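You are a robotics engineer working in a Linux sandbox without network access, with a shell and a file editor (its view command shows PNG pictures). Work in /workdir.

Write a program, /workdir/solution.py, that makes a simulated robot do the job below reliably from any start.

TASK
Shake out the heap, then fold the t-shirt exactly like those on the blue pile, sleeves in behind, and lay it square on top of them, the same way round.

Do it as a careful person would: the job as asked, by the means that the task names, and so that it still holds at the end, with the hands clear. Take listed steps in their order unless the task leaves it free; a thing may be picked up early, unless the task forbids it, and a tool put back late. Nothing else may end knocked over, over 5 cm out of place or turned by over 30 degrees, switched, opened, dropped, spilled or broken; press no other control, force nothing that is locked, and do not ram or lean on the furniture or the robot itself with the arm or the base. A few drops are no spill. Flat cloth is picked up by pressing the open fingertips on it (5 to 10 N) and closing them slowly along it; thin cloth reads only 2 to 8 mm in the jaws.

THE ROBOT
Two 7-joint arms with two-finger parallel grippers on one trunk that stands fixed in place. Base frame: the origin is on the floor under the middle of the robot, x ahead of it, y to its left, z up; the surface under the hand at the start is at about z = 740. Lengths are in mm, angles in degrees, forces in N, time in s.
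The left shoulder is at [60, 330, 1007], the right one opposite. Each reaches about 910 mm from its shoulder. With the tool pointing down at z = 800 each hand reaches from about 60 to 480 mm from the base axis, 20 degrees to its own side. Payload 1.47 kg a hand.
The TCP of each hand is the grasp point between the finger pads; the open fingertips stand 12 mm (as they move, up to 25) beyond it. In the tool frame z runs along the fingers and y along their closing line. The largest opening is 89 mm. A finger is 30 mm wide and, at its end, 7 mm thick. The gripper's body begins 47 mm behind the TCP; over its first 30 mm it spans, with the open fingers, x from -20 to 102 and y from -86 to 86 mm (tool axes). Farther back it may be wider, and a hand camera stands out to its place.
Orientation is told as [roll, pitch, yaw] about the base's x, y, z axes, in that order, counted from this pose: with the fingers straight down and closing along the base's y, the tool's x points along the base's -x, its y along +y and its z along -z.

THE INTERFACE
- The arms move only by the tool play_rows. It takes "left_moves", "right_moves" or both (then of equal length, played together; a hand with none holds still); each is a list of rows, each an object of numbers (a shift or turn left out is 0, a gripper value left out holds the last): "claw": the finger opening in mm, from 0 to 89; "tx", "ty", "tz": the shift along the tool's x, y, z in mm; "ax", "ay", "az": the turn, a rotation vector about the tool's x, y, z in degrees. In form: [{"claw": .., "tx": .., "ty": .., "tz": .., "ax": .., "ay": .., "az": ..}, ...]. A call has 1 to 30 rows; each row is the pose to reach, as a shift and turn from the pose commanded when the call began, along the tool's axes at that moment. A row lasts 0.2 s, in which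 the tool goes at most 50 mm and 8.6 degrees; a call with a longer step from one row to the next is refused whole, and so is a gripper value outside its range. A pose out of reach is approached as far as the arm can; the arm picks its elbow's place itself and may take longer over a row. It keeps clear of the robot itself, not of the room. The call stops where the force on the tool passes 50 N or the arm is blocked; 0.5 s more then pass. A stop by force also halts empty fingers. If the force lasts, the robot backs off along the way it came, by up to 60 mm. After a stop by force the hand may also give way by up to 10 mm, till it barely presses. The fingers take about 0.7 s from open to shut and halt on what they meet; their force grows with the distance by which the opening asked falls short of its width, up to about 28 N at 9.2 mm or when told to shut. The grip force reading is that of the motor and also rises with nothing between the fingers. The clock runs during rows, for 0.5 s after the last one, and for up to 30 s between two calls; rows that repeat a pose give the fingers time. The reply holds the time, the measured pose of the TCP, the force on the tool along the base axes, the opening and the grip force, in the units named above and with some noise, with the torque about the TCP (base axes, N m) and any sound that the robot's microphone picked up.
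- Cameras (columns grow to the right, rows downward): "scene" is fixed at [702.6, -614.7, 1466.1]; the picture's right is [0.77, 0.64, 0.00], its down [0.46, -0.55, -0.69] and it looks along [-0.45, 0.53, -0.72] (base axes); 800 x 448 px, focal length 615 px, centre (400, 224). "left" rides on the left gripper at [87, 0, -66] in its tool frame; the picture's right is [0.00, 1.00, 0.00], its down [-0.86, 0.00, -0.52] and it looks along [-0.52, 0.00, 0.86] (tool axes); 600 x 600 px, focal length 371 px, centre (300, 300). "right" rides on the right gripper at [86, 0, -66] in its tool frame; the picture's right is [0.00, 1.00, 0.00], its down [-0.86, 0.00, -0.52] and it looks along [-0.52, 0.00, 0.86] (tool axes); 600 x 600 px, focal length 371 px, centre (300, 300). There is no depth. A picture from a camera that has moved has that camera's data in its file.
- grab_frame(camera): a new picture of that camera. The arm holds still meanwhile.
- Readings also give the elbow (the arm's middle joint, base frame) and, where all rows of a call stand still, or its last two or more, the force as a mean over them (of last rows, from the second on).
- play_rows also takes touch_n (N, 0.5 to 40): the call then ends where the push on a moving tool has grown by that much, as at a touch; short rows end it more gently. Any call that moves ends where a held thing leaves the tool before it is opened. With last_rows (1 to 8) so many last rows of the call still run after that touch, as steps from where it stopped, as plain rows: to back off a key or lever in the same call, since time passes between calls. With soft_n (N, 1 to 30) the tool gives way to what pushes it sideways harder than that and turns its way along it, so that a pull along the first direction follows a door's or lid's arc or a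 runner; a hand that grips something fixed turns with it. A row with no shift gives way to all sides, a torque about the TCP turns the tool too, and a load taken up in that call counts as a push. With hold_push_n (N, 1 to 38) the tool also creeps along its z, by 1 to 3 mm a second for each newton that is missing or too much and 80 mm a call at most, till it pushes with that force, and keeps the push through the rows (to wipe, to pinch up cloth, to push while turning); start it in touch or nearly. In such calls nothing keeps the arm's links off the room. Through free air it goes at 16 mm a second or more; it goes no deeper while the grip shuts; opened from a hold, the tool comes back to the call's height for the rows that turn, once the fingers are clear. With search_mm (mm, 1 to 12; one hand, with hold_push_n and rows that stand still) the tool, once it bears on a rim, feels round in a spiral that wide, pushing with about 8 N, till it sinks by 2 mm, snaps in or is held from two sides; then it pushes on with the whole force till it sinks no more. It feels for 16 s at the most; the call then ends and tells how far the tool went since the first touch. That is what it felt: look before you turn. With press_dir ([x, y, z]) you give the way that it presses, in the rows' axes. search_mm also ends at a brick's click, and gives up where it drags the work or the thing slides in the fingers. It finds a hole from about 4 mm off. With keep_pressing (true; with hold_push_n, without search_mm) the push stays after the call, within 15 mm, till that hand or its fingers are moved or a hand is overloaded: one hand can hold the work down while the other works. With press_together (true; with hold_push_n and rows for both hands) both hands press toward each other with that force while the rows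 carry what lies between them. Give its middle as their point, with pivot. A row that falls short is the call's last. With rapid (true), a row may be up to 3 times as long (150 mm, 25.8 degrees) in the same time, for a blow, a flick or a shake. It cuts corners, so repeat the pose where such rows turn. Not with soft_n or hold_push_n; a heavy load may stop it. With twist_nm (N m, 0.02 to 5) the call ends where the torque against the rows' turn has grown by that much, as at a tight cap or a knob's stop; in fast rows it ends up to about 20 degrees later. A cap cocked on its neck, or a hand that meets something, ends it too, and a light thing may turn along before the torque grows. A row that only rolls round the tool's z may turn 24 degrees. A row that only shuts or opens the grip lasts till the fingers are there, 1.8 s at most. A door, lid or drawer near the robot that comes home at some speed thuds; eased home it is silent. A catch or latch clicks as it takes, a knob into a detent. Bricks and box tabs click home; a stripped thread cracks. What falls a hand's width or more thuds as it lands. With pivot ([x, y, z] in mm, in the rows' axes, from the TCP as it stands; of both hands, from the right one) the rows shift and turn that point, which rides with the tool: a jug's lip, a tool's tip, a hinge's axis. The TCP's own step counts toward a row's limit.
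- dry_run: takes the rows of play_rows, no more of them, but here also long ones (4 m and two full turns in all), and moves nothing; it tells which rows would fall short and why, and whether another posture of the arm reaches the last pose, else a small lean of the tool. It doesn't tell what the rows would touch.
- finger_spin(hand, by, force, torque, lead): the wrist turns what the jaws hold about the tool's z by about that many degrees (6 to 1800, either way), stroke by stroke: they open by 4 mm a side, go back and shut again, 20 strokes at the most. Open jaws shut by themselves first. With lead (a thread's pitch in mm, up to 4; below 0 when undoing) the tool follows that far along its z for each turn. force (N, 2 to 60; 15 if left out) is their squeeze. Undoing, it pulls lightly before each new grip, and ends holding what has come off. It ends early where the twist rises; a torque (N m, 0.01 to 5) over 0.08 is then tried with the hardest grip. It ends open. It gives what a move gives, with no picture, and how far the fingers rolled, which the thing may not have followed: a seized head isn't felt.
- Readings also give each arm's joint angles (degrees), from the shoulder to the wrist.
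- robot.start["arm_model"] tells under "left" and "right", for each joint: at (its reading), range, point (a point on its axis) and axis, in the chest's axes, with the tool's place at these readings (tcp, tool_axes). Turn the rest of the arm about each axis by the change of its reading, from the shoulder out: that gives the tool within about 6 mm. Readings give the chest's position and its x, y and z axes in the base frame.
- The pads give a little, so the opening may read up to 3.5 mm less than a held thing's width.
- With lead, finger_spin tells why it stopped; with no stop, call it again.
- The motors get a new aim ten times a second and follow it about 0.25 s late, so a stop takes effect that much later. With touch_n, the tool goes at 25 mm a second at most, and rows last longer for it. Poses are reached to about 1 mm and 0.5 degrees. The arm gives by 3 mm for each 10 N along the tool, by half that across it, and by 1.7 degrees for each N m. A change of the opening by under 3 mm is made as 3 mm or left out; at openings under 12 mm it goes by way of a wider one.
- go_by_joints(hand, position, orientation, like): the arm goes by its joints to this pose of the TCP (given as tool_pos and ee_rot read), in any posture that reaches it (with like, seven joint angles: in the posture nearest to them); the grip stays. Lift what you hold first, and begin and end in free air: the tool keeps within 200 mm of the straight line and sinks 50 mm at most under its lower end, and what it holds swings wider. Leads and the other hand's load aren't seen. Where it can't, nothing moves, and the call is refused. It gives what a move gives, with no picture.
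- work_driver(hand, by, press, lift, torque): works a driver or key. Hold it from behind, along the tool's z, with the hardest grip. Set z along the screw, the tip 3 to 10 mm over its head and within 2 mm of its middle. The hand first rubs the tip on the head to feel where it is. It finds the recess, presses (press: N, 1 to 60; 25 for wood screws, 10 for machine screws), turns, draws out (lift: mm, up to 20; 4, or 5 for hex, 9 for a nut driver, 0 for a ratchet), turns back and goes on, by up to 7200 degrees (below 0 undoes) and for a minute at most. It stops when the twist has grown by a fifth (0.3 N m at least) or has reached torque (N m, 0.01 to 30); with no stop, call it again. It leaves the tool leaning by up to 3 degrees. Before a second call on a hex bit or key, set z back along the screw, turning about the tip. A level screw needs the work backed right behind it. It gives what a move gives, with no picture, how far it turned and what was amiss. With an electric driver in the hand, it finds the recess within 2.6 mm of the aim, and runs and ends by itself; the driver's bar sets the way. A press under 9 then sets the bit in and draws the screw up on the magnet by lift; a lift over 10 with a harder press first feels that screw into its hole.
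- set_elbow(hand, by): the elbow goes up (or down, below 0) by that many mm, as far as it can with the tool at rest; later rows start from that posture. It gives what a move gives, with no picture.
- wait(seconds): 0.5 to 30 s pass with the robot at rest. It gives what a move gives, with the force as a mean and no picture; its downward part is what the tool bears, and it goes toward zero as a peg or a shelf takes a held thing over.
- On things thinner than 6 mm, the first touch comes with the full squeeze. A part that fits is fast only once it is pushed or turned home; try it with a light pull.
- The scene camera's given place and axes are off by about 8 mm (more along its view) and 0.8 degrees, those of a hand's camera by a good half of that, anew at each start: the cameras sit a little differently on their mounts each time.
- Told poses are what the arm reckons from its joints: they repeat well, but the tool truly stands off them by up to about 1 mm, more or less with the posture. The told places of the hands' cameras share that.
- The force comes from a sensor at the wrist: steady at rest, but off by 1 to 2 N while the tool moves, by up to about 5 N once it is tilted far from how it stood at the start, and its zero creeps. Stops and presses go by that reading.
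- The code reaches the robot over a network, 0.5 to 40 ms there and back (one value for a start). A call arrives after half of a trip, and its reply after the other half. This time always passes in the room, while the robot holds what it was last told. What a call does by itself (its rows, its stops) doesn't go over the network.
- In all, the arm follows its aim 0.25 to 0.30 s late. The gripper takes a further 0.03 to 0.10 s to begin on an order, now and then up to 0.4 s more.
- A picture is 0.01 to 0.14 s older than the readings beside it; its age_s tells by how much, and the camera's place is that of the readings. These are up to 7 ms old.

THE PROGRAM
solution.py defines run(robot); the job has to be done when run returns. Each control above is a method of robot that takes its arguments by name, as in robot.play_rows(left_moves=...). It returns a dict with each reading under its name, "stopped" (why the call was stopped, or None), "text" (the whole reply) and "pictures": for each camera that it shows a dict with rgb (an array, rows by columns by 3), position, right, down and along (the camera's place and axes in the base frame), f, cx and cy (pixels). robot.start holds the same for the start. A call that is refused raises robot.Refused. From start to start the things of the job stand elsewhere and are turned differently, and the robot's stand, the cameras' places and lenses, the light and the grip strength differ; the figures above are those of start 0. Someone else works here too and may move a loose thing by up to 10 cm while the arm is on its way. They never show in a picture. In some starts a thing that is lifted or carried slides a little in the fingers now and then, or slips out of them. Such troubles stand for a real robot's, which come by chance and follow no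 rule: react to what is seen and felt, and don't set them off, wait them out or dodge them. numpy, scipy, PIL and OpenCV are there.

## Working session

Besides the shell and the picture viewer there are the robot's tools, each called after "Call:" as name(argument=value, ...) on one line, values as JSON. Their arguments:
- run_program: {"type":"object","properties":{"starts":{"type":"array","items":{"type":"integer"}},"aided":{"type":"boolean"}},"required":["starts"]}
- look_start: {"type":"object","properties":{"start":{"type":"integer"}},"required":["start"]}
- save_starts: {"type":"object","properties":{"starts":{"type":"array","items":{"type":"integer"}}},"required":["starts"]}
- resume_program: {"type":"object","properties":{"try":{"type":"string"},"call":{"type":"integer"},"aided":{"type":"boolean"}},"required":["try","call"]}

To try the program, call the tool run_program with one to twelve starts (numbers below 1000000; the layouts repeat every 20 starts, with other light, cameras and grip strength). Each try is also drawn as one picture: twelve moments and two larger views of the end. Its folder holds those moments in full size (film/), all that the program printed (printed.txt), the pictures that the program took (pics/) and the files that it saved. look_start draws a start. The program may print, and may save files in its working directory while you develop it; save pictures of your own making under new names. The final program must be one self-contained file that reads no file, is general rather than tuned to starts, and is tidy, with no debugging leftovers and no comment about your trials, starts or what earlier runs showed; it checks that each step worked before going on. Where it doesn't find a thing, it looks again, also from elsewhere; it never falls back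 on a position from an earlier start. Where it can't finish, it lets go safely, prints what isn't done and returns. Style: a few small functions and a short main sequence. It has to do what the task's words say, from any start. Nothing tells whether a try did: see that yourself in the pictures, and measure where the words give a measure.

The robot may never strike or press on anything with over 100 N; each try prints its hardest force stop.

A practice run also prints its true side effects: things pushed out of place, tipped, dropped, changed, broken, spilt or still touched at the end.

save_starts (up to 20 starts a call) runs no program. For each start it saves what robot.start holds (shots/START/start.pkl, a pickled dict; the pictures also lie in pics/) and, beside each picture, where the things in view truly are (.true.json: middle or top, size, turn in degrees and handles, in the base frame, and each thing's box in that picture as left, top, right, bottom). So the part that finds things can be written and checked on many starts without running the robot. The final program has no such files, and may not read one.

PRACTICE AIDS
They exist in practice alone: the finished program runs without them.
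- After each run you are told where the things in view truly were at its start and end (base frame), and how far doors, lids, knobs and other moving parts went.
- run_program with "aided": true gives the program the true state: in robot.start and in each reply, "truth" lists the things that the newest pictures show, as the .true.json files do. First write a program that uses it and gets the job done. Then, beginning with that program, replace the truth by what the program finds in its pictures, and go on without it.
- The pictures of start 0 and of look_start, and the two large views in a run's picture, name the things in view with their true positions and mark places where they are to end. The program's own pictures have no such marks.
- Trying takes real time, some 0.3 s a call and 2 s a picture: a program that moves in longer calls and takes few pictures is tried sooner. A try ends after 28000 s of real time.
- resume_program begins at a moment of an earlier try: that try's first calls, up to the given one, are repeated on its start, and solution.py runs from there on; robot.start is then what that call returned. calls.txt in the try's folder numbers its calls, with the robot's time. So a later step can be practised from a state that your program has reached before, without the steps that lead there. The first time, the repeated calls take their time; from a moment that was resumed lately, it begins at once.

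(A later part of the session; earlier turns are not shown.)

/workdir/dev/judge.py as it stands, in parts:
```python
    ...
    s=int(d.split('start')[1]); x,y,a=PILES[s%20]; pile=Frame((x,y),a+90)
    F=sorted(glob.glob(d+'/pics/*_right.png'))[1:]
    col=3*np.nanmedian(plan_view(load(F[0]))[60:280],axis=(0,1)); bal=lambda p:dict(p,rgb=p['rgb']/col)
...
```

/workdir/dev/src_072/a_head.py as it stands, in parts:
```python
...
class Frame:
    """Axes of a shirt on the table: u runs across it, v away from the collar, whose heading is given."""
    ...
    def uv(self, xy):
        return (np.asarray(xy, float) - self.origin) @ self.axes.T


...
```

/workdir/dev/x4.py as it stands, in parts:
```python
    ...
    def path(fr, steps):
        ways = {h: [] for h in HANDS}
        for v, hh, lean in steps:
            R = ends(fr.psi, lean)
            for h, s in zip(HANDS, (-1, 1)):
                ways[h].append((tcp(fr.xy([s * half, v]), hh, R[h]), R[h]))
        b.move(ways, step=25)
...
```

```bash
cd /workdir; python3 dev/judge.py 072; python3 dev/chk.py 072; python3 - <<'EOF'
import numpy as np
log=lambda *a:None
exec(open('/workdir/dev/src/a_head.py').read()+open('/workdir/dev/src/b_see.py').read())
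D={224:((431,165,-104),[[487,224],[469,108],[464,146],[447,161],[530,130]]),225:((437,121,-76),[[474,173],[473,93],[470,116],[470,150],[542,133]]),226:((350,76,-83),[[387,122],[400,52],[394,67],[382,118],[458,70]]),227:((379,36,-61),[[421,86],[436,21],[432,50],[415,70],[473,85]]),228:((347,98,-89),[[393,182],[379,43],[370,87],[375,104],[463,102]]),229:((393,62,-63),[[406,149],[404,66],[444,62],[400,77],[491,119]]),230:((406,41,-70),[[441,107],[452,-7],[414,39],[403,61],[510,62]]),231:((481,62,-77),[[516,122],[501,9],[529,44],[504,62],[582,81]]),232:((345,48,-89),[[407,124],[386,35],[395,20],[357,47],[450,43]]),233:((468,146,-84),[[527,196],[508,102],[517,102],[501,140],[569,159]]),234:((397,115,-111),[[464,155],[424,81],[430,97],[429,131],[498,77]]),236:((392,6,-104),[[462,65],[438,-46],[398,-1],[399,32],[494,-21]])}
for s,((x,y,a),C) in D.items(): print(s,Frame((x,y),a+90).uv(C).round().astype(int).tolist())
EOF
```

```text
224 u -98.0 107.0 v -119.0 118.0 size [205. 238.] print [15. 22.] pile print [ 3. 36.]
225 u -94.0 106.0 v -119.0 127.0 size [200. 246.] print [12. 23.] pile print [-1. 39.]
226 u -82.0 110.0 v -116.0 103.0 size [191. 219.] print [10. 32.] pile print [-1. 35.]
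227 u -92.0 100.0 v -122.0 122.0 size [192. 245.] print [ 4. 20.] pile print [ 0. 36.]
228 u -107.0 90.0 v -127.0 124.0 size [197. 251.] print [ 1. 11.] pile print [ 1. 37.]
229 u -103.0 97.0 v -130.0 125.0 size [200. 255.] print [ 2. 16.] pile print [-2. 37.]
230 u -99.0 101.0 v -114.0 122.0 size [200. 236.] print [15. 35.] pile print [-0. 36.]
231 u -100.0 91.0 v -114.0 122.0 size [191. 237.] print [ 8. 29.] pile print [-1. 37.]
232 u -106.0 86.0 v -121.0 118.0 size [191. 239.] print [ 6. 24.] pile print [-2. 37.]
233 u -97.0 98.0 v -119.0 122.0 size [194. 242.] print [ 2. 25.] pile print [ 0. 36.]
234 u -102.0 86.0 v -120.0 124.0 size [188. 244.] print [ 8. 12.] pile print [-0. 37.]
236 u -106.0 92.0 v -121.0 119.0 size [198. 240.] print [ 5. 22.] pile print [-2. 36.]
072_start224 353 beyond [12.  5.] u -100.0 105.0 neck 9 print [ 11. -18.] 1.04 | strip [186. 435.] w 168 177 184
072_start225 411 beyond [19. 10.] u -96.0 113.0 neck 15 print [ 16. -26.] 1.07 | strip [186. 436.] w 162 176 183
072_start225 690 beyond [14.  9.] u -92.0 107.0 neck 16 print [ 13. -18.] 1.1 | strip [178. 436.] w 169 172 177
072_start226 072 beyond [10.  5.] u -94.0 103.0 neck 18 print [  2. -13.] 1.19 | strip [189. 436.] w 176 182 188
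072_start226 315 beyond [18.  7.] u -94.0 112.0 neck 21 print [  4. -14.] 1.14 | strip [186. 438.] w 168 177 184
072_start226 863 beyond [11.  9.] u -105.0 102.0 neck 24 print [ 21. -20.] 1.09 | strip [178. 437.] w 170 174 176
072_start227 409 beyond [6. 7.] u -91.0 99.0 neck 4 print [  3. -18.] 1.13 | strip [176. 435.] w 169 171 175
072_start228 807 beyond [13. 11.] u -106.0 92.0 neck 0 print [ -1. -30.] 1.07 | strip [180. 439.] w 165 170 178
072_start229 258 beyond [ 8. 13.] u -98.0 102.0 neck -1 print [  4. -22.] 1.21 | strip [172. 432.] w 162 168 170
072_start230 293 beyond [10.  8.] u -96.0 103.0 neck 17 print [13. -2.] 1.16 | strip [184. 440.] w 162 178 182
072_start231 725 beyond [4. 7.] u -98.0 95.0 neck 7 print [  8. -10.] 1.12 | strip [170. 436.] w 160 163 170
072_start232 368 beyond [9. 5.] u -102.0 90.0 neck 8 print [  6. -14.] 0.97 | strip [166. 439.] w 161 163 166
072_start233 550 beyond [5. 7.] u -96.0 98.0 neck -4 print [  3. -14.] 1.09 | strip [178. 434.] w 154 164 174
072_start234 293 beyond [ 6. 10.] u -100.0 91.0 neck 0 print [  8. -26.] 1.13 | strip [189. 435.] w 158 174 182
072_start236 303 beyond [11.  6.] u -106.0 95.0 neck 2 print [  4. -16.] 0.98 | strip [181. 444.] w 169 178 180
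224 [[-71, -40], [46, -51], [10, -37], [0, -16], [10, -105]]
225 [[-42, -48], [36, -28], [13, -31], [-20, -39], [14, -105]]
226 [[-41, -42], [30, -47], [14, -43], [-38, -37], [19, -106]]
227 [[-23, -61], [41, -43], [13, -53], [-12, -48], [3, -106]]
228 [[-83, -47], [56, -31], [11, -23], [-6, -28], [-2, -116]]
229 [[-72, -51], [1, -12], [23, -45], [-10, -13], [-6, -113]]
230 [[-50, -55], [61, -27], [5, -7], [-20, -4], [16, -105]]
231 [[-51, -48], [56, -8], [28, -43], [5, -22], [4, -103]]
232 [[-75, -63], [14, -41], [29, -50], [1, -12], [7, -105]]
233 [[-44, -64], [48, -35], [49, -44], [9, -32], [-2, -102]]
234 [[-61, -48], [22, -37], [5, -37], [-26, -24], [-1, -108]]
236 [[-74, -54], [39, -57], [5, -8], [-27, -1], [2, -106]]
```

View /tmp/m.png

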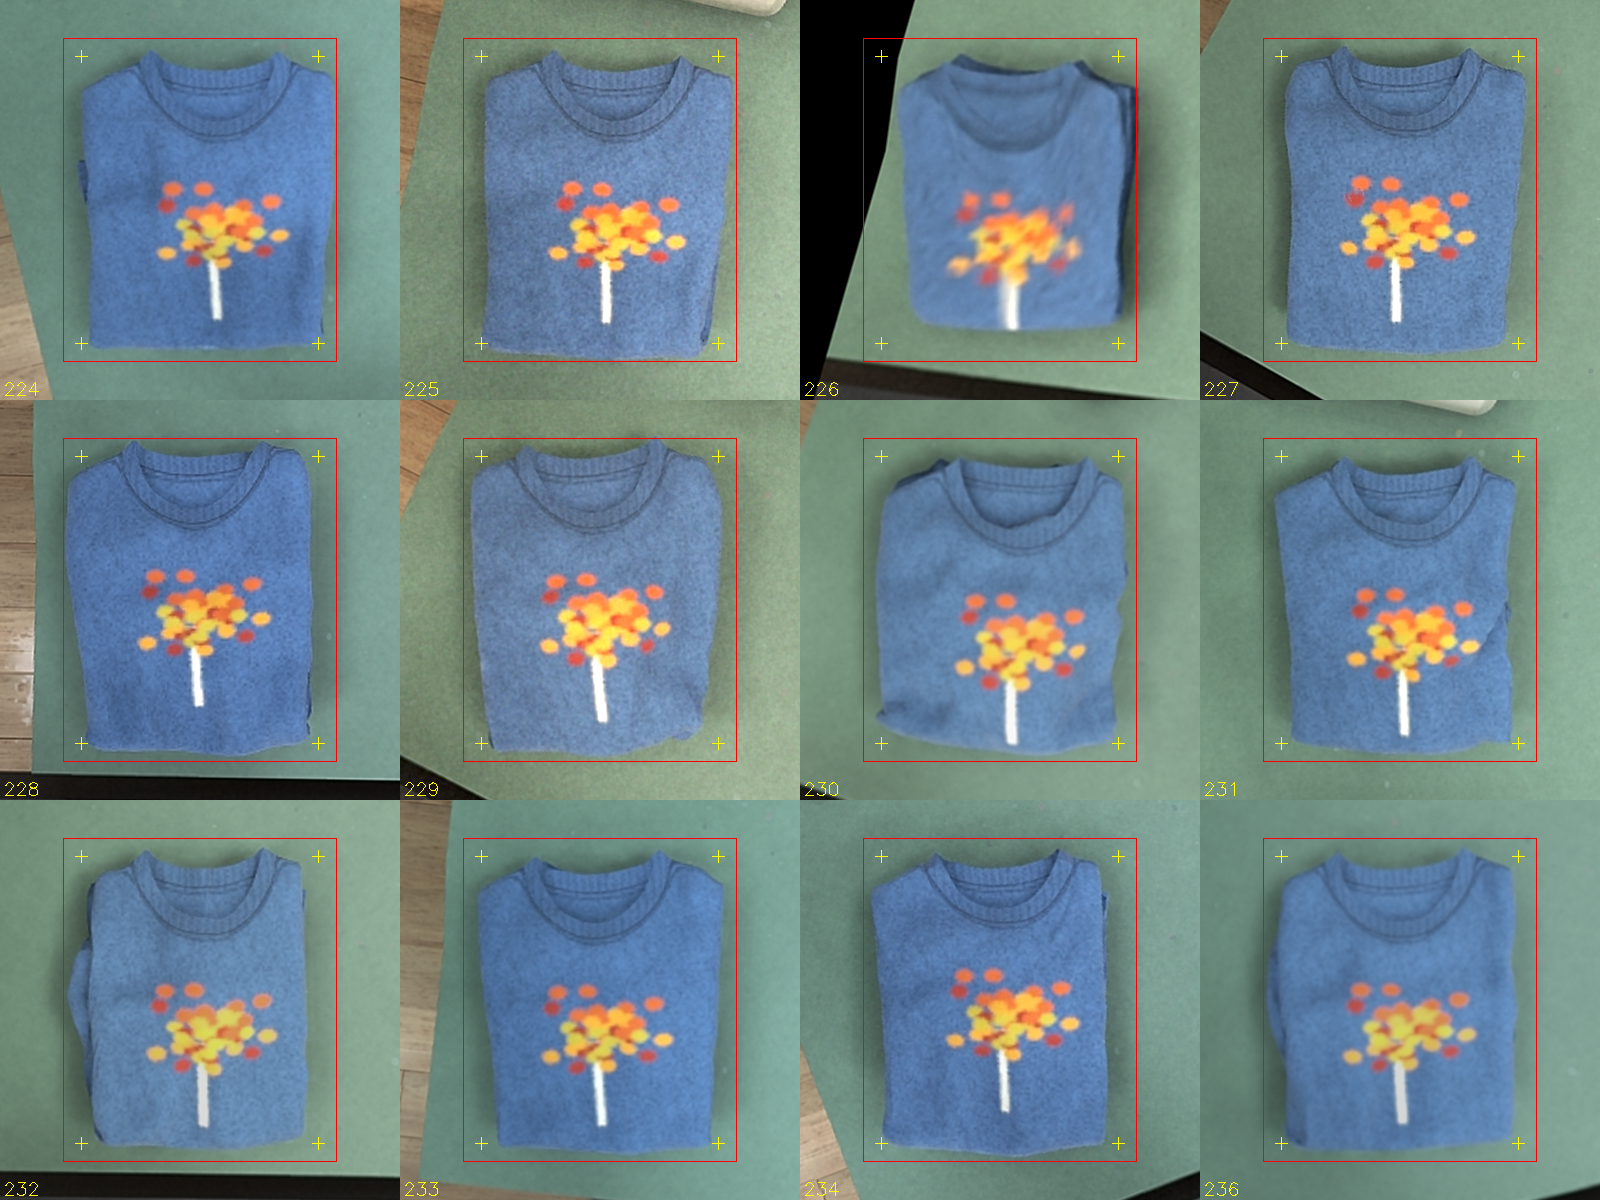

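```bash
cd /workdir; sed -i "s|F=sorted(glob.glob(d+'/pics/\*_right.png'))\[1:\]|F=sorted(glob.glob(d+'/pics/*_right.png'),key=lambda f:int(f.split('/')[-1].split('_')[0]))[1:]|" dev/judge.py; python3 dev/judge.py 072 | grep -E "^(226|228|229|232)"; python3 - <<'EOF'
import cv2,numpy as np,glob,os,time
m=cv2.imread('/tmp/m.png'); tile=lambda k:cv2.resize(m[k//4*400:k//4*400+400,k%4*400:k%4*400+400],(560,560),interpolation=cv2.INTER_CUBIC)
top=np.hstack([tile(2),tile(5),tile(8)])
S=[]
for s in (226,229,232):
    im=cv2.imread(sorted(glob.glob(f'runs/072_start{s}/film/*.png'))[-1]); b=im.astype(int); mk=(b[...,0]-b[...,2]>35)&(b[...,0]-b[...,1]>15); ys,xs=np.nonzero(mk); cx,cy=int(np.median(xs)),int(np.median(ys))
    S.append(cv2.resize(im[max(cy-80,0):max(cy-80,0)+160,cx-80:cx+80],(560,560),interpolation=cv2.INTER_CUBIC))
cv2.imwrite('/tmp/p.png',np.vstack([top,np.hstack(S)]))
for r in ('071','072'):
  for d in sorted(glob.glob(f'runs/{r}_start*')):
    t=[os.path.getmtime(f) for f in glob.glob(d+'/**/*',recursive=True)]
    print(d,time.strftime('%H:%M',time.gmtime(min(t))),time.strftime('%H:%M',time.gmtime(max(t))),open(d+'/calls.txt').read().split('\n')[-2][:16])
EOF
```

```text
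226 u -99.0 102.0 v -122.0 118.0 size [202. 240.] print [ 2. 24.] pile print [-1. 35.]
228 u -107.0 90.0 v -127.0 124.0 size [197. 251.] print [ 1. 11.] pile print [ 1. 37.]
229 u -103.0 97.0 v -130.0 125.0 size [200. 255.] print [ 2. 16.] pile print [-2. 37.]
232 u -106.0 86.0 v -121.0 118.0 size [191. 239.] print [ 6. 24.] pile print [-2. 37.]
runs/071_start212 00:00 22:28 698 1711.5 s gra
runs/071_start213 00:00 21:36 247 578.3 s grab
runs/071_start214 00:00 21:36 249 595.8 s grab
runs/071_start215 00:00 21:38 256 617.9 s grab
runs/071_start216 00:00 21:40 257 633.3 s grab
runs/071_start217 00:00 21:32 214 515.7 s grab
runs/071_start218 00:00 21:35 246 579.7 s grab
runs/071_start219 00:00 21:32 214 532.0 s grab
runs/071_start220 00:00 21:45 289 722.5 s grab
runs/071_start221 00:00 21:39 271 641.6 s grab
runs/071_start222 00:00 21:37 251 607.5 s grab
runs/071_start223 00:00 22:00 459 1115.6 s gra
runs/072_start224 00:00 23:29 306 723.0 s grab
runs/072_start225 00:00 00:17 628 1579.8 s gra
runs/072_start226 00:00 01:09 1001 2476.1 s gr
runs/072_start227 00:00 23:40 355 889.0 s grab
runs/072_start228 00:00 00:34 742 1827.1 s gra
runs/072_start229 00:00 23:13 216 532.5 s grab
runs/072_start230 00:00 23:21 248 608.5 s grab
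runs/072_start231 00:00 00:15 662 1584.1 s gra
runs/072_start232 00:00 23:32 318 784.0 s grab
runs/072_start233 00:00 23:59 492 1235.3 s gra
runs/072_start234 00:00 23:22 249 605.0 s grab
runs/072_start236 00:00 23:23 258 651.3 s grab
```

View /tmp/p.png

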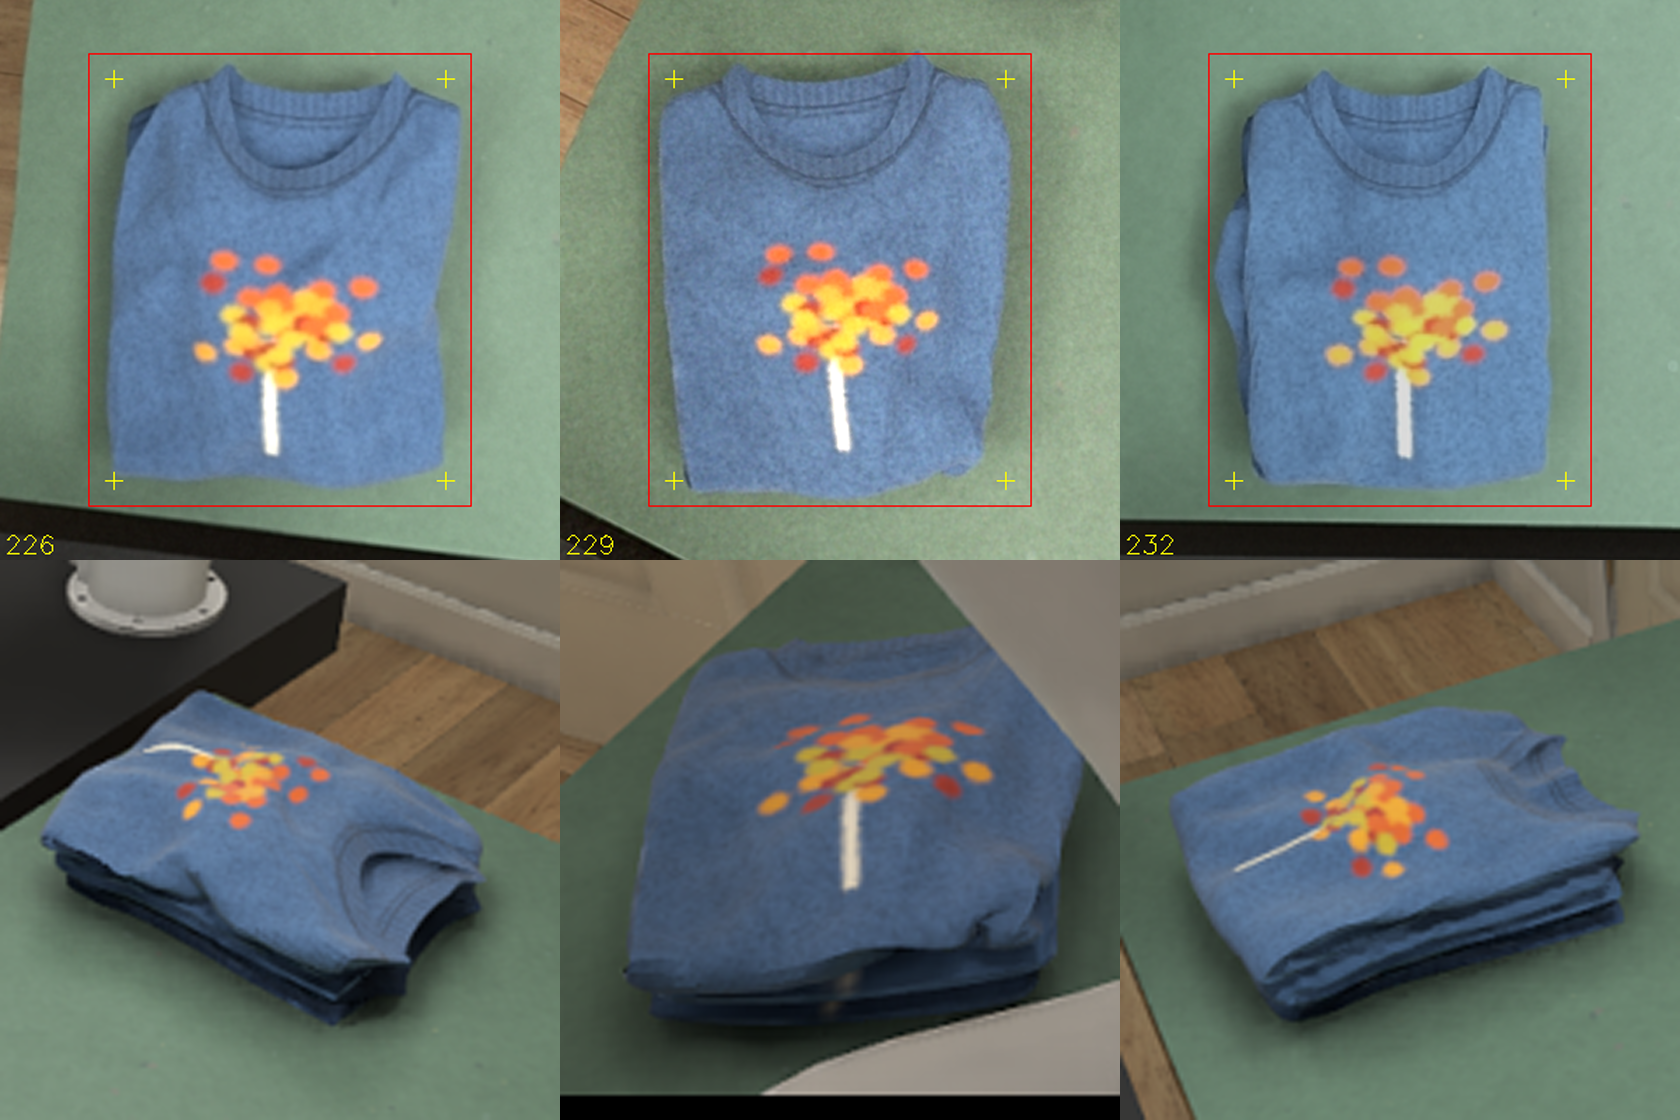

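```bash
cd /workdir; cp dev/final_071.py solution.py; cp dev/src_071/*.py dev/src/; cmp solution.py runs/071_start223/solution.py && echo "identical to the file run in batch 071"; python3 -c "import solution; print(callable(solution.run))"; rm -rf __pycache__; grep -nE "open\(|imwrite|imread|log\(|truth|#dbg" solution.py | grep -v lies_open; grep -n "print(" solution.py
```

```text
identical to the file run in batch 071
True
759:            print("Starting over:" if tries_left else "Not done:", trouble)
```

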